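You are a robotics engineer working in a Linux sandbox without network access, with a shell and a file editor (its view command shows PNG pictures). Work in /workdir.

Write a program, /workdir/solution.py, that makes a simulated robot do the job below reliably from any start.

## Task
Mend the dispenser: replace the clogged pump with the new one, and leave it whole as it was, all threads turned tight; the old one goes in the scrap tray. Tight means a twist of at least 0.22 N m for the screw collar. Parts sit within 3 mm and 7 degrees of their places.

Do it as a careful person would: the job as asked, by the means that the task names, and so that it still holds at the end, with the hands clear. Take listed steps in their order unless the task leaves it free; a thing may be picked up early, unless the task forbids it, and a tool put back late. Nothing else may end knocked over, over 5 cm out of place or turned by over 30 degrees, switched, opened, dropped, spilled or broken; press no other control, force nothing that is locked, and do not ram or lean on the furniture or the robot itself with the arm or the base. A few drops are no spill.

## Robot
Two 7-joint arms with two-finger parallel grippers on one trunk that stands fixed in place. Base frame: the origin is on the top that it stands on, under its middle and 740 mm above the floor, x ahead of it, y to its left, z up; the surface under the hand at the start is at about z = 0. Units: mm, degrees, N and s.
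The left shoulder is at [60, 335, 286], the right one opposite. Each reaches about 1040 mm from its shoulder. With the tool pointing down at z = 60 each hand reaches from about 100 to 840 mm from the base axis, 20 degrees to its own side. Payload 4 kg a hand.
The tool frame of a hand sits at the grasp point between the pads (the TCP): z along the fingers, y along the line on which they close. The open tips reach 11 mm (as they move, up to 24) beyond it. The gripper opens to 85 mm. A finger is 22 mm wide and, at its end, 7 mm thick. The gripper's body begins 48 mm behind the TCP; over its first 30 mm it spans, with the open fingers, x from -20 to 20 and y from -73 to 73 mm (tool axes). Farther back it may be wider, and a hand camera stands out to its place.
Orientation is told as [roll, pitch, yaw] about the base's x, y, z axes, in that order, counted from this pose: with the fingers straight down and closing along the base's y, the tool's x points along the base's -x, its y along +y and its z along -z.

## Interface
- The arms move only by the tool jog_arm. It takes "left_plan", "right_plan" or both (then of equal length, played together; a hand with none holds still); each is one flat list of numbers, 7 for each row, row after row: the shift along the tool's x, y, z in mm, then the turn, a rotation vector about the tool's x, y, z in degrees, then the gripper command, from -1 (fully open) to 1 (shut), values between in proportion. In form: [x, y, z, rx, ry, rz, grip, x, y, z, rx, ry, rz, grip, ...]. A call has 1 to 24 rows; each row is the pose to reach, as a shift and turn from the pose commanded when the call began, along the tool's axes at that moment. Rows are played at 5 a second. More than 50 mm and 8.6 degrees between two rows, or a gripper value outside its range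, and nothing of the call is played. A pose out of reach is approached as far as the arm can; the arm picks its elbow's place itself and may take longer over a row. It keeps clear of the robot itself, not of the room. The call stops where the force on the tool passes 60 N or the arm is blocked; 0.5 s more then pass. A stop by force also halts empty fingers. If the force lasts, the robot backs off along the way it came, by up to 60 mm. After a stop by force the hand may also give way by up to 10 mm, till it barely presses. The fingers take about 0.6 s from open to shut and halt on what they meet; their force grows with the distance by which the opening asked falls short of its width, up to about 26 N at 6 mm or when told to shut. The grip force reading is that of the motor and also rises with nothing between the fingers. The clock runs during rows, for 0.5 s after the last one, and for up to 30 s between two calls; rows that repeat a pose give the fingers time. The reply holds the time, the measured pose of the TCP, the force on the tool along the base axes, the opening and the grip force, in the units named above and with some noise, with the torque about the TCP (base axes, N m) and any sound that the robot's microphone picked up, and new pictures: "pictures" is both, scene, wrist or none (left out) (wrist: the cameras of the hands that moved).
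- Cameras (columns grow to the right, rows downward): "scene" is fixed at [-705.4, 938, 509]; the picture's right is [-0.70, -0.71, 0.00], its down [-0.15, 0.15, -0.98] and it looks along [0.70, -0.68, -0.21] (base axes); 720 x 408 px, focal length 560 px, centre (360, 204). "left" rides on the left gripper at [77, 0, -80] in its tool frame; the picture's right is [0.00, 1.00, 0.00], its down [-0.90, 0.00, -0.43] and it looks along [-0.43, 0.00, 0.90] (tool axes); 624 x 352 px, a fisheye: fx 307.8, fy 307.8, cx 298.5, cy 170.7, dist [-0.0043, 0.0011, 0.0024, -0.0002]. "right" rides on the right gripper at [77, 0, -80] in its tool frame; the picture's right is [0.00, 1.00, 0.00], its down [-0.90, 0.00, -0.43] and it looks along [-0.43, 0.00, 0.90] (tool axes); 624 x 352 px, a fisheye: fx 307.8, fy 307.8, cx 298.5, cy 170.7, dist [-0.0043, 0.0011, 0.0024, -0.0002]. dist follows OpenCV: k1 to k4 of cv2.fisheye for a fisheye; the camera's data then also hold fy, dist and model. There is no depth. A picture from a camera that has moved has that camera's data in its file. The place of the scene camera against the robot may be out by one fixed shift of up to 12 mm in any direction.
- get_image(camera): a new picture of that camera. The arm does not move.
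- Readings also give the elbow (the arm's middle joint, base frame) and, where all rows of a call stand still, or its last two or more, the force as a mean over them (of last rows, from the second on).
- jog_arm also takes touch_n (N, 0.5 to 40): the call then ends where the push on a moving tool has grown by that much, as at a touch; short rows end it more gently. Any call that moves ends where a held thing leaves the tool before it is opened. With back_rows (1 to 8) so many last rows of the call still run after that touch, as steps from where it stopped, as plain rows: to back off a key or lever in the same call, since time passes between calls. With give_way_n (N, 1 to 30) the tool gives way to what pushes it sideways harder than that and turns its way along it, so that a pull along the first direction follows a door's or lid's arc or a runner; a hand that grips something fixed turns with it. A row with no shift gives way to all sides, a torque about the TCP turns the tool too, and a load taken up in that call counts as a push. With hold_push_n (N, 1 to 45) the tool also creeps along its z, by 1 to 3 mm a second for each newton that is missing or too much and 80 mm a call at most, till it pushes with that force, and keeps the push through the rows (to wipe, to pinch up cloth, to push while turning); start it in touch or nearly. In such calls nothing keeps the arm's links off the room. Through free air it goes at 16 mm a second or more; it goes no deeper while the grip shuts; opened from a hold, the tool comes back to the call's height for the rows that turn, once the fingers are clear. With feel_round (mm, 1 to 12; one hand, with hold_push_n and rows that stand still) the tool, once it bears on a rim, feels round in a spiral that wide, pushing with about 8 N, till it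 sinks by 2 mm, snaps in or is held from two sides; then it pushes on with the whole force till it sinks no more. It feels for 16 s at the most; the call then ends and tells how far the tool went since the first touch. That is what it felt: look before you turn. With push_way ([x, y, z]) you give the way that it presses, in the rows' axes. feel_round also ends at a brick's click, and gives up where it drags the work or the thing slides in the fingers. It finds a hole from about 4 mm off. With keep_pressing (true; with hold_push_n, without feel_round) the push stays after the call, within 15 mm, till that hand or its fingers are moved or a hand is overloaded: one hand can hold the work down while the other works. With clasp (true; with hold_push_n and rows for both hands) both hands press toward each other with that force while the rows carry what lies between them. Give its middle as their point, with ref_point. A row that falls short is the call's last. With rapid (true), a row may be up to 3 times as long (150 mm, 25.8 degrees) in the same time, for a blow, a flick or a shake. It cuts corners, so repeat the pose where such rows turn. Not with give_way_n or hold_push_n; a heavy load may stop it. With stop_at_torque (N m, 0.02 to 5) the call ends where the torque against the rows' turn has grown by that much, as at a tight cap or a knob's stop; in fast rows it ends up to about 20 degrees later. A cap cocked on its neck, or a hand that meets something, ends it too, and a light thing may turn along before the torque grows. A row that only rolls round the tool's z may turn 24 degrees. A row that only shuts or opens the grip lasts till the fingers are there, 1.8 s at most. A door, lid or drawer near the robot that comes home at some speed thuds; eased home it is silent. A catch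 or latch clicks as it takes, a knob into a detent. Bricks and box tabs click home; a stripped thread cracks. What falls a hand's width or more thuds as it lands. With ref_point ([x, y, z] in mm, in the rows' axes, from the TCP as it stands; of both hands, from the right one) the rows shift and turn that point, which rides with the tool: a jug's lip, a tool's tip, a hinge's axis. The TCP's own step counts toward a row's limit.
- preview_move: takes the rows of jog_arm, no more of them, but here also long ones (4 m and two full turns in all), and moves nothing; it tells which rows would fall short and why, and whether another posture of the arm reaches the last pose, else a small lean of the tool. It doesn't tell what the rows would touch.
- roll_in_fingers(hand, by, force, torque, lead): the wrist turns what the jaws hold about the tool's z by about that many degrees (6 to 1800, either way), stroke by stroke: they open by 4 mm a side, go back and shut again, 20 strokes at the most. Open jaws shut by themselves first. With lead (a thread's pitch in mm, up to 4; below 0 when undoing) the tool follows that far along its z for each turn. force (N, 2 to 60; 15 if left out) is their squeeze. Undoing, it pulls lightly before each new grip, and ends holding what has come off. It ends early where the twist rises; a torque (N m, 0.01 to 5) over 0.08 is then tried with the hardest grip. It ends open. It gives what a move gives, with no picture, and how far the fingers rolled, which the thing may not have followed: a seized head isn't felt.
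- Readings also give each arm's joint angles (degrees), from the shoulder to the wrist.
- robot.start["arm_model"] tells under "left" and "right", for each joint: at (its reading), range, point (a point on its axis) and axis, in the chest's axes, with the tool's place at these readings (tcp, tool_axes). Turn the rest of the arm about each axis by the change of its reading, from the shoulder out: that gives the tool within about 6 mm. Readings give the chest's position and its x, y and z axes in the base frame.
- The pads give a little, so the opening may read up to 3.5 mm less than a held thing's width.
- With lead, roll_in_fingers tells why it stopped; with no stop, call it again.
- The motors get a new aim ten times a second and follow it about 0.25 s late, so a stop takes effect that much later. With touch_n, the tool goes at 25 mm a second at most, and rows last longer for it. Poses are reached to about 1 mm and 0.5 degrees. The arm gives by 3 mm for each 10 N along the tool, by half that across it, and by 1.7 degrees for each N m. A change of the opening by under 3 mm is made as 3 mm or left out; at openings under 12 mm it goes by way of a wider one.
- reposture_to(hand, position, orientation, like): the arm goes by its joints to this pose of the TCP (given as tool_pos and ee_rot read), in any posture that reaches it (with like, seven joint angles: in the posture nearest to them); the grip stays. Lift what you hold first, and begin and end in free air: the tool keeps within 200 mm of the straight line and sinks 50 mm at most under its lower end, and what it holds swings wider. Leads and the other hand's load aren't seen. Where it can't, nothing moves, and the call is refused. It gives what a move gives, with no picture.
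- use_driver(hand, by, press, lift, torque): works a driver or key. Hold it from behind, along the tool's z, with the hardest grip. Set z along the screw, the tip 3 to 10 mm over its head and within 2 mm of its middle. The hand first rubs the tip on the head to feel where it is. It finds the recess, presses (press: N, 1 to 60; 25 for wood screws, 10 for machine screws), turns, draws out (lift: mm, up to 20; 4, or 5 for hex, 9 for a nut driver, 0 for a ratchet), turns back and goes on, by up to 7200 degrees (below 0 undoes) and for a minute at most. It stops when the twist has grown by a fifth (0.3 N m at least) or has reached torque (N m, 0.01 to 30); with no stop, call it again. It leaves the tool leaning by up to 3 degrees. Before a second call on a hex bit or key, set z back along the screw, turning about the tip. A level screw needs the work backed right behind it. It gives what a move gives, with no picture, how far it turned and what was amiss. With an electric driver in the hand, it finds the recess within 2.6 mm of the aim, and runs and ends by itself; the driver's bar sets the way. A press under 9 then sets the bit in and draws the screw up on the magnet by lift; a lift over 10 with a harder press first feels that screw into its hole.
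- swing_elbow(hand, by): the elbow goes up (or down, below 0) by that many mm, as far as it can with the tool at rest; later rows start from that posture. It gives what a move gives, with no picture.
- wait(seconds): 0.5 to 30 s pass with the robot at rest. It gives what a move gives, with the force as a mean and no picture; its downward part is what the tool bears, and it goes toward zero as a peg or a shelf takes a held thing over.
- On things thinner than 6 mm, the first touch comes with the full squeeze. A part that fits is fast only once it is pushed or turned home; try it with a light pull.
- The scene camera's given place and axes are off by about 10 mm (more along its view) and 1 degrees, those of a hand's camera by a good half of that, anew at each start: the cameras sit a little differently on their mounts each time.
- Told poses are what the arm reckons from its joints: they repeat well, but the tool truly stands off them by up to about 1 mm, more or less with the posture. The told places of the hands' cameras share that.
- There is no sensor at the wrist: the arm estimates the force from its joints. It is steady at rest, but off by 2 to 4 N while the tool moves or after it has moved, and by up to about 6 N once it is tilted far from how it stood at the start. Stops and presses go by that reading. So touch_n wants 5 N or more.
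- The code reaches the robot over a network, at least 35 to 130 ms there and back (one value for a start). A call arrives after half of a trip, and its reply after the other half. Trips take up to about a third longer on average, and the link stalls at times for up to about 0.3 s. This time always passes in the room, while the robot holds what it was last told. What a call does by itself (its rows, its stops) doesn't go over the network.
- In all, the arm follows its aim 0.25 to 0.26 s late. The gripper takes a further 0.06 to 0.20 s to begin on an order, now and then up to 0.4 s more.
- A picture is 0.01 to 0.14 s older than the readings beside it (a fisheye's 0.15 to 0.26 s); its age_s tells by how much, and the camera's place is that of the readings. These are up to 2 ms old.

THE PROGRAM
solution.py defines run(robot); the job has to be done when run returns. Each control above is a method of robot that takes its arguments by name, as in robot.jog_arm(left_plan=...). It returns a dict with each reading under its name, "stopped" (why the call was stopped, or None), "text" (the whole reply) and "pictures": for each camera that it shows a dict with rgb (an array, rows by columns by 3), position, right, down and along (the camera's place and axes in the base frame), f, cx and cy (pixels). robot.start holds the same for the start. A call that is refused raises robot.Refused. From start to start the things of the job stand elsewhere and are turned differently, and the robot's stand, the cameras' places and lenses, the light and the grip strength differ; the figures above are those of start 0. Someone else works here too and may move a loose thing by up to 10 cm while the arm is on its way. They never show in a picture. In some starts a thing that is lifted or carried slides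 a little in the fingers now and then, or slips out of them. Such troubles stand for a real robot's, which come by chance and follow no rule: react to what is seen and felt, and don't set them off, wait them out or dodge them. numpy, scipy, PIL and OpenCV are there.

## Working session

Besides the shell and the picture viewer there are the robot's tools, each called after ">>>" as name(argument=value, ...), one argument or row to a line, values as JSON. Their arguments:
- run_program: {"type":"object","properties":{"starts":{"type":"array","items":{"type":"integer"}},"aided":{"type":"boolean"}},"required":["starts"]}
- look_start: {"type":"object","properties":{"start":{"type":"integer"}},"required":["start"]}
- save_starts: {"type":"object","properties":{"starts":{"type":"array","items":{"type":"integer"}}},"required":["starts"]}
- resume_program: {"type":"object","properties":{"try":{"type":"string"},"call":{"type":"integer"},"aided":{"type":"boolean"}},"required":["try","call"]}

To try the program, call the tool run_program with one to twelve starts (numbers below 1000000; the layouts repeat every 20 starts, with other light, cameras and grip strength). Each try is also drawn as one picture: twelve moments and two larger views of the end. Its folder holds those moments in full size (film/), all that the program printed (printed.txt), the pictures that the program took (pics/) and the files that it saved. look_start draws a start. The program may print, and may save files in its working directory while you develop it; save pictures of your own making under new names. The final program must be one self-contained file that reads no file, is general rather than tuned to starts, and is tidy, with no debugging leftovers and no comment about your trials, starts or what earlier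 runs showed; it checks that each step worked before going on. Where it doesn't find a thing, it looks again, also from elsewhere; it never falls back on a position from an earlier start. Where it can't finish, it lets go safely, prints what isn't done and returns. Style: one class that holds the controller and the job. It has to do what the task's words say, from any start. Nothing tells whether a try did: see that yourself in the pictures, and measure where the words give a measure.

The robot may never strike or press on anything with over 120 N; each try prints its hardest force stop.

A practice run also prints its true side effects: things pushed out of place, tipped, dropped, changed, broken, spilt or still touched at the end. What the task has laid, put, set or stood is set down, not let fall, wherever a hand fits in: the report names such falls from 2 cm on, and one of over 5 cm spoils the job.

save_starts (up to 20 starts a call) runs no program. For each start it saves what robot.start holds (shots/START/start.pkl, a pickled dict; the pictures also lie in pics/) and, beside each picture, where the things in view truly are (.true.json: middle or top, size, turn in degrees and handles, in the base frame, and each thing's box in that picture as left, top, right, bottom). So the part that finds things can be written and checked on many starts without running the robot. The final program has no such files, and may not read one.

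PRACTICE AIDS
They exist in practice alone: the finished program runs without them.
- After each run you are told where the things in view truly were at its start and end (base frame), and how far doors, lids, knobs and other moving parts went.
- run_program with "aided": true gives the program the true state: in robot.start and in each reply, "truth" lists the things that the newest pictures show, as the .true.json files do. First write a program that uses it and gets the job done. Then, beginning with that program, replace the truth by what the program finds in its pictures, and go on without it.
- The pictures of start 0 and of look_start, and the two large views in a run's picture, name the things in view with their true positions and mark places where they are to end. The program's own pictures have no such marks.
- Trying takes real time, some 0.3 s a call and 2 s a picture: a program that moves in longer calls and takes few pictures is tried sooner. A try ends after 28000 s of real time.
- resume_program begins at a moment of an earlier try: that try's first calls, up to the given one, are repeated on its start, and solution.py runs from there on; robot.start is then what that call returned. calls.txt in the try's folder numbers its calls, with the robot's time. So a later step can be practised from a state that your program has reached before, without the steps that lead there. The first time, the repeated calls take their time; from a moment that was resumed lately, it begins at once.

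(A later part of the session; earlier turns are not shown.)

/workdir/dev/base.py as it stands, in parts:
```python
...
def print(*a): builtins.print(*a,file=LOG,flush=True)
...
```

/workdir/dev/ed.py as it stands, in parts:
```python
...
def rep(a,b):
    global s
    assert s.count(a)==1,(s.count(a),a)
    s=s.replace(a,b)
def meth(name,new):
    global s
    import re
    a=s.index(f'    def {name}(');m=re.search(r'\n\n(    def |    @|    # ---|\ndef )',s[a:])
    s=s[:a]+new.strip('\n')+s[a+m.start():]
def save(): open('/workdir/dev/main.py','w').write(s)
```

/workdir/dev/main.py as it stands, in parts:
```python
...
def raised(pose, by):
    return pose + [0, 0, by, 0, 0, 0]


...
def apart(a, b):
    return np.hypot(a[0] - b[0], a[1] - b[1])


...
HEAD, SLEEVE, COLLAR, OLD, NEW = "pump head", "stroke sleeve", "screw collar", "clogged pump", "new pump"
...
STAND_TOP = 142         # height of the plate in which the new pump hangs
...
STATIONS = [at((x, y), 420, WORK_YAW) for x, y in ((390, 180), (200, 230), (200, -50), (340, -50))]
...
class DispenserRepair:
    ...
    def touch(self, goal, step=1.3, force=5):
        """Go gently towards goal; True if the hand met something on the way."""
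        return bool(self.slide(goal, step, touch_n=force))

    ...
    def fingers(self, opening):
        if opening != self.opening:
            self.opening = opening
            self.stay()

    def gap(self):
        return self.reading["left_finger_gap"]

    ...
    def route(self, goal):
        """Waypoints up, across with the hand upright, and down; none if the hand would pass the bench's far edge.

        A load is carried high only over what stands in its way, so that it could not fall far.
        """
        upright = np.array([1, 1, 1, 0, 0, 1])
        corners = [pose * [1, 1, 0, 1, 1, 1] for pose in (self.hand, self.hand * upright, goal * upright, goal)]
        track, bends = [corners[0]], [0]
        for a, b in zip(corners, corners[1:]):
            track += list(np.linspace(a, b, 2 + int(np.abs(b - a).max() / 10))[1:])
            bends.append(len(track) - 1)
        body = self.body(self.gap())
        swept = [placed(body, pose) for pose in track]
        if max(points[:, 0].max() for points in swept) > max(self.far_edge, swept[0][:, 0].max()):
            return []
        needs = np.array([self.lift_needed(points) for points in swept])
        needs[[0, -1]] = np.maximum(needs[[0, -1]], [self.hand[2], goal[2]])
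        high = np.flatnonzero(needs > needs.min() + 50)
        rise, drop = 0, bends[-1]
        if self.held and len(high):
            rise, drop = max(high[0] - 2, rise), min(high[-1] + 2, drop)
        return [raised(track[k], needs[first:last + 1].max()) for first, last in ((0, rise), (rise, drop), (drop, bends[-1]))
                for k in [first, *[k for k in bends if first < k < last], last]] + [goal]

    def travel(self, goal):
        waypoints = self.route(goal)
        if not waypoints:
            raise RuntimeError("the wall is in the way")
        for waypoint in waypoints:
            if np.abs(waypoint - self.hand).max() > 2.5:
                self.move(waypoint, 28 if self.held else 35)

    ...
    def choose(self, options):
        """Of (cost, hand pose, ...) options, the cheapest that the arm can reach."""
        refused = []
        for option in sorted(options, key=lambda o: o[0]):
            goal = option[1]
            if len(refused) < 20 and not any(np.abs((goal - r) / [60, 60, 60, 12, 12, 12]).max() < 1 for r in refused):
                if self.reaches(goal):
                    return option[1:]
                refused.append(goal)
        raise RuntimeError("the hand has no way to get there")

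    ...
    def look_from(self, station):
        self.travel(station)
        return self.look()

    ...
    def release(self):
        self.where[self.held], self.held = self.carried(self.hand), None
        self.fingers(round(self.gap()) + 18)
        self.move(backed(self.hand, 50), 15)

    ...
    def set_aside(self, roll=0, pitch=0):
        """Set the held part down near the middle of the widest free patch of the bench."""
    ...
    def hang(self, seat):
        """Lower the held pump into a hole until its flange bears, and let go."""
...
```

```bash
cd /workdir && sed -n 420,760p dev/main.py
```

```text
                    grey=plain * ramp(green, 45, 65) * ramp(green / top, 0.9, 0.8),
                    white=plain * ramp(green / top, 0.55, 0.7),
                    wood=warm * (1 - orange) * ramp(green / top, 0.4, 0.55))

    def project(self, view, points, mount=None):
        mount = self.mount if mount is None else mount
        rays = ((points - view["position"]) @ view["axes"] - mount[:3]) @ turn(mount[3:])
        across = np.hypot(rays[..., 0], rays[..., 1]) + 1e-9
        angle = np.arctan2(across, rays[..., 2])
        radius = angle * np.polyval([*view["dist"][::-1], 1], angle ** 2)
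        return rays[..., :2] * (radius / across)[..., None] * [view["f"], view["fy"]] + [view["cx"], view["cy"]]

    @staticmethod
    def sample(image, pixels, outside):
        return map_coordinates(image, [pixels[..., 1], pixels[..., 0]], order=1, cval=outside)

    def from_above(self, view, colour, z):
        """How much each cell of the grid shows this colour at height z; NaN where the view doesn't tell."""
        pixels = self.project(view, np.dstack([GRID, np.full(GRID.shape[:2], z)]))
        return self.sample(np.where(view["fingers"], np.nan, view[colour]), pixels, np.nan)

    def merged(self, views, colour, z):
        charts = np.array([self.from_above(view, colour, z) for view in views])
        return np.float32(np.nansum(charts, 0) / np.maximum(np.isfinite(charts).sum(0), 1))

    @staticmethod
    def match(inside, around, pieces):
        """Chart of how well the pieces, set on each cell, cover `inside` and are ringed by `around`."""
        half = int(np.abs(np.vstack(pieces)[:, :2]).max() / CELL) + 7
        core = np.zeros((2 * half + 1, 2 * half + 1), np.uint8)
        for piece in pieces:
            cv2.fillConvexPoly(core, cv2.convexHull(np.int32(piece[:, 1::-1] / CELL + half + 0.5)), 1)
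        ring = np.abs(distance_transform_edt(1 - core) - 3.5) < 1.5
        return (cv2.filter2D(inside, -1, np.float32(core / core.sum()))
                * cv2.filter2D(around, -1, np.float32(ring / ring.sum())))

    @staticmethod
    def peak(chart):
        cell = np.unravel_index(np.argmax(chart), chart.shape)
        return chart[cell], GRID[cell]

    def outline(self, view, pieces, pose, cover):
        """Visible points of a shape's outline: in its own frame, as pixels, and their outward normals."""
        hulls, points, normals = [], [], []
        for index, solid in enumerate([placed(piece, pose) for piece in pieces] + cover):
            pixels = self.project(view, solid)
            order = cv2.convexHull(np.float32(pixels), returnPoints=False)[:, 0]
            solid, pixels = solid[order], pixels[order]
            sides = np.roll(pixels, -1, 0) - pixels
            lengths = np.linalg.norm(sides, axis=1) + 1e-9
            outward = np.c_[sides[:, 1], -sides[:, 0]] / lengths[:, None]
            hulls.append((outward, (pixels * outward).sum(1)))
            if index < len(pieces):
                ends = np.r_[0, np.cumsum(lengths)]
                along = np.arange(0, ends[-1], 2.5)
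                side = np.searchsorted(ends, along, "right") - 1
                share = (along - ends[side]) / lengths[side]
                points.append(solid[side] + share[:, None] * (np.roll(solid, -1, 0) - solid)[side])
                normals.append(outward[side])
        points, normals = np.vstack(points), np.vstack(normals)
        pixels = self.project(view, points)
        visible = self.sample(view["fingers"], pixels, 1) == 0
        for outward, limits in hulls:
            visible &= ((pixels + 1.5 * normals) @ outward.T - limits).max(1) > 0
        return (points[visible] - pose[:3]) @ rotation(pose), pixels[visible], normals[visible]

    def edges(self, view, colour, pixels, normals, reach):
        """Where along each normal the colour ends, and how clearly (0 to 1)."""
        steps = np.arange(-reach - 1, reach + 1.1, 0.5)
        contrast = view["tones"] @ np.float32(CONTRAST[colour])
        profiles = self.sample(contrast, pixels[:, None] + steps[:, None] * normals[:, None], np.nan)
        falls, steps = np.nan_to_num(profiles[:, :-4] - profiles[:, 4:]), steps[2:-2]
        best = np.argmax(falls * (1 - 0.5 * (steps / reach) ** 2), 1).clip(1, len(steps) - 2)
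        before, fall, after = (falls[np.arange(len(best)), best + k] for k in (-1, 0, 1))
        offsets = steps[best] + 0.25 * np.clip((after - before) / np.maximum(2 * fall - before - after, 1e-3), -2, 2)
        return pixels + offsets[:, None] * normals, ramp(fall, 3, 11)

    def fit(self, views, model, guess, spread, reaches=(12, 8, 5, 4, 3, 2.5)):
        """Fit unknowns to the edges in the views; returns them and the share of the outline found in each view.

        model(unknowns) gives the camera's correction and a list of (pieces, colour, pose, cover).
        """
        guess, stiffness = np.array(guess, float), 2 / np.square(spread)
        unknowns = guess.copy()
        for reach in reaches:
            self.mount, shapes = model(unknowns)
            marks, weights, sources = [], [], []
            for number, view in enumerate(views):
                for index, (pieces, colour, pose, cover) in enumerate(shapes):
                    points, pixels, normals = self.outline(view, pieces, pose, cover)
                    found, clearness = self.edges(view, colour, pixels, normals, reach)
                    marks.append((view, index, points, found, normals))
                    weights += list(clearness)
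                    sources += [number] * len(points)

            def misses(values):
                mount, moved = model(values)
                return np.concatenate([((self.project(v, placed(p, moved[i][2]), mount) - edge) * n).sum(1)
                                       for v, i, p, edge, n in marks])

            miss = misses(unknowns)
            slopes = np.array([(misses(unknowns + d) - miss) / 0.05 for d in 0.05 * np.eye(len(guess))])
            change = np.zeros(len(guess))
            for _ in range(5):
                trust = weights / (1 + ((miss + change @ slopes) / (reach / 4)) ** 2)
                change = np.linalg.solve(slopes * trust @ slopes.T + np.diag(stiffness),
                                         -slopes @ (trust * miss) - stiffness * (unknowns - guess))
            unknowns = unknowns + change
        hits, sources = weights * (np.abs(miss + change @ slopes) < 1.5), np.array(sources, int)
        counts = np.bincount(sources, minlength=len(views))
        return unknowns, np.bincount(sources, hits, len(views)) / np.maximum(counts, 15)

    def fit_part(self, name, views, guess):
        """Refine a part's pose; returns it and how much of its outline the least convinced view shows."""
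        part = PARTS[name]
        top = placed(np.vstack(part["shape"]), guess)[:, 2].max()
        cover = []
        for other, pose in self.where.items():
            solids = [placed(piece, pose) for piece in PARTS[other]["shape"]]
            if other not in (name, self.held) and self.on_dispenser(pose) and self.on_dispenser(guess):
                cover += [s for s in solids if s[:, 2].max() > top - 3 or PARTS[other]["colour"] == part["colour"]]

        def model(pose):
            if name in (OLD, NEW) and tilt(guess) < 20:
                # Of a hanging pump only the faces that look up stand out.
                shapes = [([STEM_END], part["colour"], pose, [])]
                if not self.on_dispenser(guess):
                    shapes.append(([FLANGE], part["colour"], pose, [placed(piece, pose) for piece in PUMP[4:]]))
                return self.mount, shapes
            hole = [([COLLAR_HOLE], "hole", pose, [])] if name == COLLAR and not cover else []
            return self.mount, [(part["shape"], part["colour"], pose, cover)] + hole

        lean = 6 if 20 < tilt(guess) < 160 else 0.7 if name == HEAD else 0.01
        pose, shown = self.fit(views, model, guess, [15, 15, 4, lean, lean, 20])
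        return pose, shown.min()

    def on_dispenser(self, pose):
        return apart(pose, self.dispenser) < 10 and pose[2] > 120

    def could_lie_at(self, places):
        return (self.mapped(self.bench_margin, places) > 0) | (self.beside(places, self.tray, *TRAY[:2]) < -18)

    def lying_guesses(self, name, views):
        """Rough poses on the bench at which the views show something like this part."""
        part, guesses = PARTS[name], []
        for roll, pitch in part["rests"]:
            heights = placed(np.vstack(part["shape"]), at((0, 0), 0, 0, roll, pitch))[:, 2]
            level = heights.mean() - heights.min()
            inside = self.merged(views, part["colour"], level)
            around = self.merged(views, "wood", level) if name in (SLEEVE, NEW) else 1 - inside
            yaws = np.arange(0, 360, 10 if name in (OLD, NEW) else 15 if pitch or name == HEAD else 360)
            charts = np.array([self.match(inside, around, [placed(piece, at((0, 0), 0, yaw, roll, pitch))
                                                           for piece in part["shape"]]) for yaw in yaws])
            charts *= self.could_lie_at(GRID)
            for _ in range(3):
                turned, *cell = np.unravel_index(np.argmax(charts), charts.shape)
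                if charts[(turned, *cell)] < 0.2:
                    break
                guesses.append(at(GRID[tuple(cell)], -heights.min(), yaws[turned], roll, pitch))
                near = np.linalg.norm(GRID - GRID[tuple(cell)], axis=-1) < 25
                charts[(np.abs(wrap(yaws - yaws[turned])) < 50)[:, None, None] & near] = 0
        return guesses

    def recognise(self, name, views):
        """The part's pose if the views show it: where it was, on the dispenser, in the stand or on the bench."""
        pose, shown = self.fit_part(name, views, self.where[name])
        if shown > 0.8:
            return pose
        seat = PARTS[name]["seat"]
        heights = [seat] if name in (OLD, NEW) else np.linspace(seat, STEM_TOP, 4)
        guesses = [at(self.dispenser, z, self.dispenser[5]) for z in heights]
        if name == NEW:
            guesses.append(at(self.stand, STAND_TOP))
        fits = [(pose, shown + 0.05)] + [self.fit_part(name, views, guess) for guess in guesses]
        lying = [self.fit_part(name, views, guess) for guess in self.lying_guesses(name, views)]
        pose, shown = max(fits + [fit for fit in lying if self.could_lie_at(fit[0])], key=lambda fit: fit[1])
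        return pose if shown > 0.55 else None

    def spot_dispenser(self, views):
        collar = self.match(self.merged(views, "orange", 150), self.merged(views, "white", 135), [lathe((23, 0))])
        orange = self.merged(views, "orange", 230)
        score, xy = self.peak(collar * self.match(orange, 1 - orange, [lathe((16, 0))]))
        if score < 0.1:
            return None
        nozzle = box(np.arange(30, 65, 2.5), (-5, 0, 5), [0])
        return at(xy, 0, max(range(0, 360, 2), key=lambda yaw: self.mapped(orange, placed(nozzle, at(xy, 0, yaw))).sum()))

    def spot_stand(self, views):
        z = STAND_TOP + 3
        flange = self.match(self.merged(views, "white", z), self.merged(views, "wood", z), [lathe((15, 0))])
        stem = cv2.blur(self.merged(views, "white", STAND_TOP + 72), (5, 5))
        score, xy = self.peak(flange * (0.5 + stem))
        return at(xy, 0) if score > 0.52 else None

    def spot_tray(self, views):
        wood, grey = self.merged(views, "wood", TRAY[2]), self.merged(views, "grey", TRAY[2] / 2)
        rim = box((-TRAY[0], TRAY[0]), (-TRAY[1], TRAY[1]), [0])
        peaks = {yaw: self.peak(self.match((1 - wood + grey) / 2, wood, [placed(rim, at((0, 0), 0, yaw))]))
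                 for yaw in range(-90, 90, 5)}
        yaw = max(peaks, key=lambda y: peaks[y][0])
        return at(peaks[yaw][1], 0, yaw) if peaks[yaw][0] > 0.55 else None

    # ---------------------------------------------------------------- finding

    def look_from(self, station):
        self.travel(station)
        return self.look()

    def look_over(self, name, close):
        """Look at where the part is thought to be, from the first or from the second, closer viewpoint."""
        pose = self.where[name]
        points = placed(np.vstack(PARTS[name]["shape"]), pose)
        top = points[:, 2].max()
        if pose[2] > 120:
            xy, z, wish = pose, max(top, STEM_TOP) + 36, WORK_YAW + (-30 if close else 50)
        elif name in (OLD, NEW):
            xy, z, wish = points.mean(0), top + (130 if close else 260), WORK_YAW + (60 if close else 0)
        else:
            xy, z, wish = pose, top + (50 if close else 160), WORK_YAW
        self.fingers(max(self.opening, 60))
        options = []
        for yaw in range(wish - 120, wish + 121, 30):
            for back in (0, z - top):
                viewpoint = at(placed(np.array([-back, 0, 0]), at(xy, z, yaw)), z, yaw)
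                lift = self.lift_needed(placed(self.body(self.gap()), viewpoint))
                options.append((lift + abs(yaw - wish) / 3 + 45 * (back > 0), raised(viewpoint, lift)))
        return self.look_from(*self.choose(options))

    def find(self, name):
        """Find a part in two views: where it was last seen, else from all over the bench. Returns its pose."""
        for station in [None, None, *STATIONS, *MORE_STATIONS, None]:
            views = [self.look_over(name, False) if station is None else self.look_from(station)]
            pose = self.recognise(name, views)
            if pose is None:
                continue
            self.where[name] = pose
            views.append(self.look_over(name, True))
            pose = self.recognise(name, views)
            if pose is not None:
                self.where[name], self.last_view = pose, views[-1]
                return pose
        raise RuntimeError(f"the {name} is nowhere to be seen")

    def search(self, spot, views, what):
        """Apply a spotter to the views, adding views from elsewhere until it finds its thing."""
        for station in [None, *MORE_STATIONS]:
            if station is not None:
                views.append(self.look_from(station))
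            found = spot(views)
            if found is not None:
                return found
        raise RuntimeError(f"the {what} is nowhere to be seen")

    def measure_dispenser(self, rough, far_views):
        """Find the dispenser's axis, the heading of its nozzle and the camera's true place all in one."""
        def model(x):
            axis = at(x, 0)
            head = at(x, x[4], x[2], 0, x[3])
            collar = raised(axis, PARTS[COLLAR]["seat"])
            stem = [placed(lathe((10.5, 156), (10.5, 183)), axis), placed(lathe((6, 183), (6, STEM_TOP)), axis)]
            head_solids = [placed(piece, head) for piece in PARTS[HEAD]["shape"]]
            return x[5:], [(PARTS[COLLAR]["shape"], "orange", collar, stem + head_solids),
                           (PARTS[HEAD]["shape"], "orange", head, [placed(PARTS[COLLAR]["shape"][0], collar)])]

        views = [self.look_from(at(rough, 290, WORK_YAW + yaw)) for yaw in (-80, 0, 80)] + far_views
        guess = [*rough[:2], rough[5], 1, PARTS[HEAD]["seat"], *np.zeros(6)]
        spread = [15, 15, 15, 2, 1, 6, 6, 6, 0.6, 0.6, 0.6]
        x, shown = self.fit(views, model, guess, spread, (30, 22, 16, 10, 6, 4, 3, 2.5, 2.5))
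        if shown[:3].min() < 0.7:
            self.mount = np.zeros(6)
            raise RuntimeError("the dispenser's outline doesn't match")
        self.mount = x[5:]
        return at(x, 0, x[2])

    # ---------------------------------------------------------------- handling

    def lose(self):
        """The held part has slipped out: it is first looked for below the hand."""
        name, self.held = self.held, None
        below = at(placed(self.hold[:3], self.hand), 0)
        if apart(below, self.dispenser) < 25:
            below = at(self.dispenser, PARTS[name]["seat"], self.dispenser[5])
        elif name == NEW and apart(below, self.stand) < 25:
            below = raised(self.stand, STAND_TOP)
        self.where[name] = below
        raise RuntimeError(f"the {name} slipped out of the fingers")

    def carried(self, hand):
        """Pose of the held part for a pose of the hand."""
        angles = Rotation.from_matrix(rotation(hand) @ rotation(self.hold)).as_euler("xyz", degrees=True)
        return np.r_[placed(self.hold[:3], hand), angles]

    def carrying(self, target, point=(0, 0, 0)):
        """Hand pose, at the target's angles, that brings a point of the held part to the target's place."""
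        return np.r_[2 * target[:3] - placed(placed(np.array(point), self.hold), target), target[3:]]

    def grasps(self, name):
        """Ways to take the part as it lies: (cost, hand pose, width, roll and pitch that would set it upright)."""
        pose, part = self.where[name], PARTS[name]
        width = part["width"]
        axis = rotation(pose)[:, 2]
        heading = np.degrees(np.arctan2(axis[1], axis[0]))

        def pinch(point, depth, width, yaw, roll=0, pitch=0, release=None, cost=0):
            centre = placed(np.array(point), pose)
            goal = backed(at(centre, centre[2], yaw, roll, pitch), self.tip(width) - depth)
            tips = np.vstack(self.finger_pieces(width) + self.finger_pieces(width + 16))
            goal = raised(goal, max(0, 1.5 - placed(tips, goal)[:, 2].min()))
            return cost + abs(yaw - WORK_YAW) / 8, goal, width, release

        def every_half_turn(yaw):
            return [(yaw + 180 * k, (-1) ** k) for k in range(-2, 4) if YAWS[0] <= yaw + 180 * k <= YAWS[-1]]

        if tilt(pose) < 20:
            if name == OLD:
                return [pinch((0, 0, 46), 10, width, yaw, 0, -85, cost=abs(yaw - SIDE_YAW) / 2) for yaw in YAWS]
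            yaws = [(yaw, 0) for yaw in YAWS]
            if name == HEAD:
                yaws = [(yaw + skew, abs(skew) / 2 + 10 * (1 - way)) for yaw, way in every_half_turn(pose[5])
                        for skew in (0, -15, 15, -30, 30)]
            grasps = [(cost + abs(yaw - WORK_YAW) / 4, at(pose, pose[2] + part["grip"], yaw), width, None)
                      for yaw, cost in yaws]
            if pose[2] < 120:
                # Out of a corner it is fetched by a leaning hand.
                grasps += [pinch((0, 0, part["grip"] - 15), 7, width, yaw, 0, lean, (0, lean), cost + 80)
                           for yaw, cost in yaws for lean in (-25, 25, 50)]
            return grasps
        if name in (OLD, NEW):
            return [pinch((0, 0, 40), 10, width, yaw, cost=15 * (1 - way)) for yaw, way in every_half_turn(heading)]
        if name == HEAD:
            senses = (-1, 1) if tilt(pose) > 160 else (-np.sign(wrap(pose[3])),)
            return [pinch((33, 0, 23.3), 5, 7.5, yaw, -lean * sense * way, 0, (55 * sense * way, 0), 12 - lean)
                    for yaw, way in every_half_turn(pose[5]) for sense in senses for lean in (0, 12)]
        yaws = YAWS if tilt(pose) > 160 else [yaw for yaw, way in every_half_turn(heading) if way < 0 or name == SLEEVE]
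        return [pinch((0, 0, 9.5), 5, width, yaw, 0, -lean, (0, 62), 2 * (26 - lean)) for yaw in yaws for lean in (8, 26)]

    def pick(self, name):
        """Take a part that has just been found. One that has been moved meanwhile is found again, and one
        that has fallen over is first stood up."""
        for _ in range(8):
            grasps = self.grasps(name)
```

```bash
cd /workdir && sed -n 760,1080p dev/main.py; cat dev/wrap.py; cat dev/mk.sh dev/lg.sh dev/ed.py
```

```text
            grasps = self.grasps(name)
            opening = grasps[0][2] + (16 if grasps[0][3] else 22)
            goal, width, upright = self.choose(self.roomy(grasps, opening, name))
            self.fingers(opening)
            self.travel(backed(goal, 60 if tilt(goal) > 45 else 38))
            if not self.reach_round(name, goal):
                self.move(backed(self.hand, 50), 15)
            elif not self.close_on(name, width):
                self.fingers(opening)
                self.move(backed(self.hand, 50), 15)
            elif upright:
                self.set_aside(*upright)
            else:
                return
            self.find(name)
        raise RuntimeError(f"the {name} could not be taken")

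    def reach_round(self, name, goal):
        """Bring the open fingers round the part; False if it isn't there or something is in the way."""
        before = self.where[name]
        if self.touch(goal, 5, 7) and not self.has_reached(goal, 4):
            return False
        if before[2] > 120:
            return True
        pose, shown = self.fit_part(name, [self.last_view, self.look()], before)
        if shown < 0.45 or apart(pose, before) > 6:
            return False
        self.where[name] = pose
        goal = goal + np.r_[(pose - before)[:2], 0, 0, 0, 0]
        if apart(self.hand, goal) > 1:
            self.touch(goal)
        return True

    def close_on(self, name, width):
        self.fingers(0)
        if not -4.5 < self.gap() - width < 3:
            return False
        pose = self.where[name]
        self.held = name
        self.hold = np.r_[(pose[:3] - self.hand[:3]) @ rotation(self.hand),
                          Rotation.from_matrix(rotation(self.hand).T @ rotation(pose)).as_euler("xyz", degrees=True)]
        if width == PARTS[name]["width"]:
            self.hold[1] = 0    # the pads centre what they close on
        return True

    def release(self):
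        self.where[self.held], self.held = self.carried(self.hand), None
        self.fingers(round(self.gap()) + 18)
        self.move(backed(self.hand, 50), 15)

    def resting(self, target, floor=0):
        """Hand pose that lays the held part on a floor, its middle at the target's place."""
        points = np.vstack(PARTS[self.held]["shape"])
        goal = self.carrying(target, (0, 0, (points[:, 2].min() + points[:, 2].max()) / 2))
        return raised(goal, floor - placed(placed(points, self.hold), goal)[:, 2].min())

    def lay_down(self, goal, slack):
        """Lower the held part until it bears and let go; False if it bore more than slack too high."""
        self.travel(raised(goal, 38))
        if not self.touch(raised(goal, 8), 4) and not self.touch(raised(goal, -slack - 6)):
            return False
        if self.hand[2] > goal[2] + slack:
            return False
        self.release()
        return True

    def set_aside(self, roll=0, pitch=0):
        """Set the held part down near the middle of the widest free patch of the bench."""
        spots = GRID[::6, ::6].reshape(-1, 2)
        spots = spots[self.mapped(self.bench_margin, spots) > 45]
        costs = np.abs(apart(spots.T, self.clearing) - 45) + 0.1 * apart(spots.T, self.dispenser)
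        yaws = YAWS[::2] if roll or pitch else (WORK_YAW, WORK_YAW + 90)
        goals = [self.resting(at((0, 0), 0, yaw, roll, pitch)) for yaw in yaws]
        taken = [pose for name, pose in self.where.items() if name != self.held]
        for _ in range(3):
            free = [k for k in np.argsort(costs) if all(apart(spots[k], other) > 75 for other in taken)][:100]
            options = [(costs[k] + abs(goal[5] - WORK_YAW) / 6, goal + at(spots[k], 0)) for k in free for goal in goals]
            goal, = self.choose(self.roomy(options, self.gap() + 18))
            if self.lay_down(goal, 9):
                return
            taken.append(goal)
        raise RuntimeError(f"there is no free spot for the {self.held}")

    def hang(self, seat):
        """Lower the held pump into a hole until its flange bears, and let go."""
        axis = rotation(self.hold)[:, 2]
        if axis[2] > 0.9:
            goal = self.carrying(at(seat, seat[2], WORK_YAW))
        else:
            pitch = np.clip(-np.degrees(np.arctan2(axis[0], axis[2])), -88, 88)
            options = [(abs(wrap(yaw - SIDE_YAW - 180 * (pitch > 0))) / 2, self.carrying(at(seat, seat[2], yaw, 0, pitch)))
                       for yaw in YAWS]
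            goal, = self.choose(options)
        across = rotation(goal)[:, 1]
        along = np.cross(across, [0, 0, 1])
        self.travel(raised(goal, 140))
        # A pump that has swivelled in the fingers meets the rim: its tip is then tried a little aside.
        for a, b in ((0, 0), (9, 0), (-9, 0), (0, 8), (0, -8), (18, 0), (-18, 0)):
            aside = goal + at(a * along + b * across, 0)
            self.move(raised(aside, 140), 15)
            self.settle(raised(aside, 140))
            if not self.touch(raised(aside, 85), 4, 6):
                break
            self.move(raised(aside, 140), 15)
        else:
            raise RuntimeError("the pump's tube doesn't find the hole")
        for force in (6, 10, 15):
            if not self.touch(raised(goal, 10), 4, force):
                break
        self.touch(raised(goal, -8))
        if self.hand[2] > goal[2] + 15:
            raise RuntimeError("the pump doesn't go down")
        self.release()

    def lay_hand_on_collar(self):
        """Open fingers round the collar, as deep as the stem lets the palm come; returns that pose."""
        palm = at(self.where[COLLAR], STEM_TOP - 48, WORK_YAW)
        self.fingers(58)
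        self.travel(raised(palm, 25))
        self.settle(raised(palm, 25))
        if not self.touch(raised(palm, -5)) or abs(self.hand[2] - palm[2]) > 3:
            raise RuntimeError("the pump's stem isn't at its height")
        return at(palm, self.hand[2], WORK_YAW)

    def unscrew(self):
        """Turn the collar off its thread and leave it lying loose on the neck."""
        for _ in range(3):
            palm = self.lay_hand_on_collar()
            reply = self.robot.roll_in_fingers(hand="left", by=-1080, force=25, lead=-THREAD_PITCH)
            self.note(reply)
            self.opening = 0 if self.gap() < 49 else round(self.gap())
            if "come off" in reply["text"] and self.gap() > 42:
                break
        else:
            raise RuntimeError("the collar doesn't come off")
        self.touch(at(palm, palm[2] - 2, self.hand[5]), 1)
        self.fingers(58)
        self.move(raised(self.hand, 15), 10)
        self.where[COLLAR] = at(palm, PARTS[COLLAR]["seat"] + THREAD_LENGTH)

    def nip_up(self, grip):
        """Turn the collar on in small steps; returns the twist that it bore just before the fingers let go."""
        self.move(grip)
        self.fingers(0)
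        slack = self.twist()
        for step in range(1, 15):
            self.jog([grip - [0, 0, 0, 0, 0, 1.5 * step]])
            if self.twist() - slack > 1.4 * TIGHT:
                break
        loaded = self.twist()
        self.fingers(58)
        return loaded - self.twist()

    # ---------------------------------------------------------------- the job

    def survey(self):
        self.take_stance()
        views = [self.look_from(station) for station in STATIONS]
        dispenser = self.measure_dispenser(self.search(self.spot_dispenser, views, "dispenser"), views[1:3])
        self.stand = self.search(self.spot_stand, views, NEW)
        self.tray = self.search(self.spot_tray, views, "scrap tray")
        self.dispenser = dispenser
        self.where = {name: raised(dispenser, part["seat"]) for name, part in PARTS.items()}
        self.where[NEW] = raised(self.stand, STAND_TOP)
        self.chart_bench(views)

    def take_off(self, name):
        if not self.held:
            if not self.on_dispenser(self.find(name)):
                return
            if name == COLLAR:
                self.unscrew()
            self.pick(name)
            grip = self.hand
            if self.slide(raised(grip, 8), 3) or self.reading["left_wrist_force"][2] < -7:
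                self.slide(grip, 2)
                self.release()
                raise RuntimeError(f"the {name} doesn't lift off")
        self.set_aside()

    def scrapped(self):
        pose = self.find(OLD)
        if pose[2] > TRAY[2]:
            return False
        views = [self.look_from(min(STATIONS, key=lambda station: apart(station, self.tray)))]
        self.tray = self.search(self.spot_tray, views, "scrap tray")
        return self.beside(placed(np.vstack(PUMP), pose), self.tray, *TRAY[:2]).max() < 5

    def scrap_old_pump(self):
        if not self.held:
            if self.scrapped():
                return
            self.pick(OLD)
        goals = [self.resting(at(self.tray, 0, self.tray[5] + 180 * k), 4) for k in range(3)]
        _, goal = self.choose(self.roomy([(goal[5] / 20 - goal[0] / 4, raised(goal, 45), goal) for goal in goals], 30))
        if not self.lay_down(goal, 18) or not self.scrapped():
            raise RuntimeError("the clogged pump doesn't lie in the tray")

    def insert_new_pump(self):
        if not self.held:
            if self.on_dispenser(self.find(NEW)):
                return
            self.pick(NEW)
        self.hang(raised(self.dispenser, PARTS[NEW]["seat"]))
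        if not self.seated(NEW):
            raise RuntimeError("the new pump doesn't sit in the neck")

    def seated(self, name):
        pose = self.find(name)
        turned = abs(wrap(pose[5] - self.dispenser[5])) if name == HEAD else 0
        return self.on_dispenser(pose) and abs(pose[2] - PARTS[name]["seat"]) < 2.5 and turned < 2.5

    def put_on_stem(self, name, height):
        """Pass the part over the stem and guide it down to this height."""
        if not self.held:
            self.pick(name)
        yaw = WORK_YAW
        if name == HEAD:
            yaw = 120 + wrap(self.dispenser[5] - self.hold[5] - 120)
        goal = self.carrying(at(self.where[NEW], height, yaw))
        rim = STEM_TOP - height
        if not self.on_dispenser(self.carried(self.hand)) or self.hand[2] > goal[2] + rim - 5:
            self.travel(raised(goal, rim + 14))
            self.move(raised(goal, rim + 7), 5)
            self.settle(raised(goal, rim + 7))
            if self.touch(raised(goal, rim - 8)):
                for feel in ({}, dict(feel_round=4)):
                    if self.hand[2] > goal[2] + rim - 6:
                        self.stay(5, hold_push_n=8, **feel)
                goal = at(self.hand, goal[2], yaw)
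        for force in (6, 10):
            if self.hand[2] > goal[2] + 12:
                self.touch(raised(goal, 10), 3, force)
        if self.hand[2] > goal[2] + 14:
            self.set_aside()
            raise RuntimeError(f"the {name} doesn't go onto the stem")
        self.touch(raised(goal, -6), force=5 if name == COLLAR else 7)
        self.release()

    def screw_on_collar(self):
        if self.held or not self.on_dispenser(self.find(COLLAR)) or self.where[COLLAR][2] > 155:
            self.put_on_stem(COLLAR, PARTS[COLLAR]["seat"] + THREAD_LENGTH)
            if not self.on_dispenser(self.find(COLLAR)):
                raise RuntimeError("the collar isn't on the neck")
        grip = raised(self.lay_hand_on_collar(), 0.4)
        for _ in range(20):
            self.move(raised(grip, 0.6))
            self.fingers(0)
            stiff = self.gap() > 42 and self.slide(grip - [0, 0, 0, 0, 0, 118], 1, 5, stop_at_torque=TIGHT)
            self.fingers(58)
            if stiff and self.nip_up(grip) > TIGHT:
                break
        else:
            raise RuntimeError("the collar doesn't come tight")
        if not self.seated(COLLAR):
            self.unscrew()
            raise RuntimeError("the collar binds before it is down")

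    def refit(self, name):
        if not self.held:
            if not self.on_dispenser(self.where[name]):
                self.find(NEW)
            if self.seated(name):
                return
        self.put_on_stem(name, PARTS[name]["seat"])
        if not self.seated(name):
            raise RuntimeError(f"the {name} doesn't sit as it did")

    def attempt(self, step, *arguments):
        """Each step looks at how things stand, so one that went wrong is simply begun again."""
        for tries_left in reversed(range(5)):
            try:
                return step(*arguments)
            except (RuntimeError, self.robot.Refused) as trouble:
                if not tries_left:
                    raise
                print(f"Trying again: {trouble}.")
                if not self.held:
                    self.fingers(max(self.opening, min(85, round(self.gap()) + 18)))

    def withdraw(self):
        """Put down what is still held and take the hand clear."""
        if self.held == NEW:
            self.hang(raised(self.stand, STAND_TOP))
        elif self.held:
            self.set_aside()
        self.travel(STATIONS[1])

    def run(self):
        steps = [("find the dispenser, the new pump and the scrap tray", self.survey),
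                 ("take off the pump head", self.take_off, HEAD),
                 ("take off the stroke sleeve", self.take_off, SLEEVE),
                 ("take off the screw collar", self.take_off, COLLAR),
                 ("lay the clogged pump in the scrap tray", self.scrap_old_pump),
                 ("put in the new pump", self.insert_new_pump),
                 ("screw the collar tight", self.screw_on_collar),
                 ("put the stroke sleeve back", self.refit, SLEEVE),
                 ("put the pump head back", self.refit, HEAD)]
        try:
            while steps:
                self.attempt(*steps[0][1:])
                steps.pop(0)
            print("The dispenser is mended.")
        except (RuntimeError, self.robot.Refused) as trouble:
            print(f"Stopped: {trouble}. Not done: {'; '.join(step[0] for step in steps)}.")
        try:
            self.withdraw()
        except (RuntimeError, self.robot.Refused) as trouble:
            print(f"The hand could not withdraw: {trouble}.")


def run(robot):
    DispenserRepair(robot).run()


# ======================= dev wrapper
import pickle, time, traceback
np.set_printoptions(precision=1,suppress=True,linewidth=200)
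LOG=open('log.txt','w')
def log(*a): print(*a,file=LOG,flush=True)
class Spy:
    def __init__(s,r): s.r=r; s.start=r.start; s.Refused=r.Refused; s.n=0; s.k=0; s.last={k:v for k,v in r.start.items() if k!='pictures'}
    def __getattr__(s,name):
        def f(**kw):
            s.n+=1
            if s.n>BUDGET: raise SystemExit('call budget')
            try: r=getattr(s.r,name)(**kw)
            except s.Refused as e: log('   REFUSED',name,e); raise
            if name=='get_image':
                s.k+=1; pickle.dump((r['pictures'][kw['camera']],s.last,r.get('truth')),open(f'v{s.k:03d}.pkl','wb')); log(f'   #{s.n} pic v{s.k:03d}',[(t['name'],t['centre'],t['yaw'],t['tilt']) for t in r.get('truth',[]) if t['name'] in PARTS] or ''); return r
            if name=='preview_move': log(f'   #{s.n} preview',r['text'][:400].replace('\n',' / ')); return r
            s.last={**s.last,**{k:v for k,v in r.items() if k!='pictures'}}
            if name=='wait': return r
            if 'right_plan' in kw or kw.get('hand')=='right': log(f'   #{s.n} right',r['right_ee_rot'],r['right_joint angles'],r['right_elbow']); return r
            ex=[l for l in r['text'].split('\n') if not l.startswith(('time_s','left_','right_','chest','head pan','left joints allow','right joints allow','pictures','stopped in'))]
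            log(f'   #{s.n}',r['time_s'],name[:5],{k:v for k,v in kw.items() if k not in('left_plan','hand')} or '',r['left_tool_pos'],r['left_ee_rot'],'F',r['left_wrist_force'],'Tz',r['left_ft_torque'][2],'gap',r['left_finger_gap'],r['left_grip_force'],'q',[int(q) for q in r['left_joint angles']],(r['stopped'] or '')[11:90],ex or '')
            return r
        return f
def traced(name):
    f=getattr(DispenserRepair,name)
    def g(self,*a,**k):
        show=[x for x in a if isinstance(x,(str,np.ndarray,float,int))]
        if name in STEP:
            log('==',name,show,'call',self.robot.n,'t',self.reading['time_s'])
            pickle.dump({k:v for k,v in vars(self).items() if k not in('robot','reading','last_view')},open(f'state{self.robot.n}.pkl','wb'))
        t=time.process_time()
        try: r=f(self,*a,**k)
        except RuntimeError as e:
            if name in STEP: log('!!',name,e)
            raise
        if name not in STEP: log(' -',name,show,'->',r,*(['hold',self.hold] if name=='close_on' else ['mount',self.mount] if name=='measure_dispenser' else []),'cpu %.1f'%(time.process_time()-t))
        return r
    setattr(DispenserRepair,name,g)
STEP=['survey','take_off','scrap_old_pump','insert_new_pump','screw_on_collar','refit','withdraw']
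for n in STEP+['fit_part','recognise','find','choose','close_on','nip_up','measure_dispenser','spot_dispenser','spot_stand','spot_tray','lay_down','seated','reach_round']: traced(n)
BUDGET=450
def run(robot):
    try: main(Spy(robot))
    except SystemExit as e: print(e)
    except Exception: print(traceback.format_exc()[-900:])
def main(robot): DispenserRepair(robot).run()
cd /workdir; cat dev/main.py dev/wrap.py "$@" > solution.py; python3 -m py_compile solution.py
# usage: lg.sh dir from to
awk -v a=$2 -v b=$3 '{ if (match($0,/^   #[0-9]+/)) n=substr($0,5,RLENGTH-4)+0; if (n>=a && n<=b) print }' $1/log.txt | grep -v -e 'every row is in reach' -e '- choose' -e '- recognise' | sed -e 's/np.float64//; s/array//g; s/ cpu 0\.[0-4]//; s/(left hand): the force on the tool changed.*/TOUCH/; s/\(pic v[0-9]*\).*/\1/; s/  */ /g; s/, /,/g; s/jog_a //' | cut -c1-${4:-200}
s=open('/workdir/dev/main.py').read()
def rep(a,b):
    global s
    assert s.count(a)==1,(s.count(a),a)
    s=s.replace(a,b)
def meth(name,new):
    global s
    import re
    a=s.index(f'    def {name}(');m=re.search(r'\n\n(    def |    @|    # ---|\ndef )',s[a:])
    s=s[:a]+new.strip('\n')+s[a+m.start():]
def save(): open('/workdir/dev/main.py','w').write(s)
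```

```bash
cd /workdir && cat > /tmp/e.py <<'EOF'
exec(open('/workdir/dev/ed.py').read())
rep('''        if self.held and len(high):''','''        if self.held in (HEAD, SLEEVE, COLLAR) and len(high):''')
rep('''A load is carried high only''','''A small part is carried high only''')
rep('''        return self.look_from(*self.choose(options))
''','''        options += [(1000 + apart(station, pose), station) for station in STATIONS if apart(station, self.hand) > 20]
        return self.look_from(*self.choose(options))
''')
rep('''            if len(refused) < 20 and not any(np.abs((goal - r) / [60, 60, 60, 12, 12, 12]).max() < 1 for r in refused):''',
    '''            if len(refused) < 24 and not any(np.abs((goal - r) / [60, 60, 60, 12, 12, 12]).max() < 1 for r in refused):''')
rep('''                if not self.held:
                    self.fingers(max(self.opening, min(85, round(self.gap()) + 18)))
''','''                if not self.held and self.opening == 0:
                    self.fingers(round(self.gap()) + 18)
''')
meth('withdraw','''
    def let_go(self):
        """Put down what is still held: where it belongs or, failing that, on whatever is below the hand."""
        try:
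            if self.held == NEW:
                self.hang(raised(self.stand, STAND_TOP))
            elif self.held:
                self.set_aside()
        finally:
            if self.held:
                self.touch(np.r_[self.hand[:2], 0, self.hand[3:]], 4, 7)
                self.release()

    def withdraw(self):
        if self.opening == 0:
            self.fingers(round(self.gap()) + 18)
        self.travel(STATIONS[1])
''')
rep('''        try:
            self.withdraw()
        except (RuntimeError, self.robot.Refused) as trouble:
            print(f"The hand could not withdraw: {trouble}.")
''','''        for step in (self.let_go, self.withdraw):
            try:
                step()
            except (RuntimeError, self.robot.Refused) as trouble:
                print(f"While clearing the hand: {trouble}.")
''')
save()
EOF
python3 /tmp/e.py && sed -i 's/^BUDGET=450/BUDGET=800/' dev/wrap.py && sh dev/mk.sh && echo ok
```

```text
ok
```

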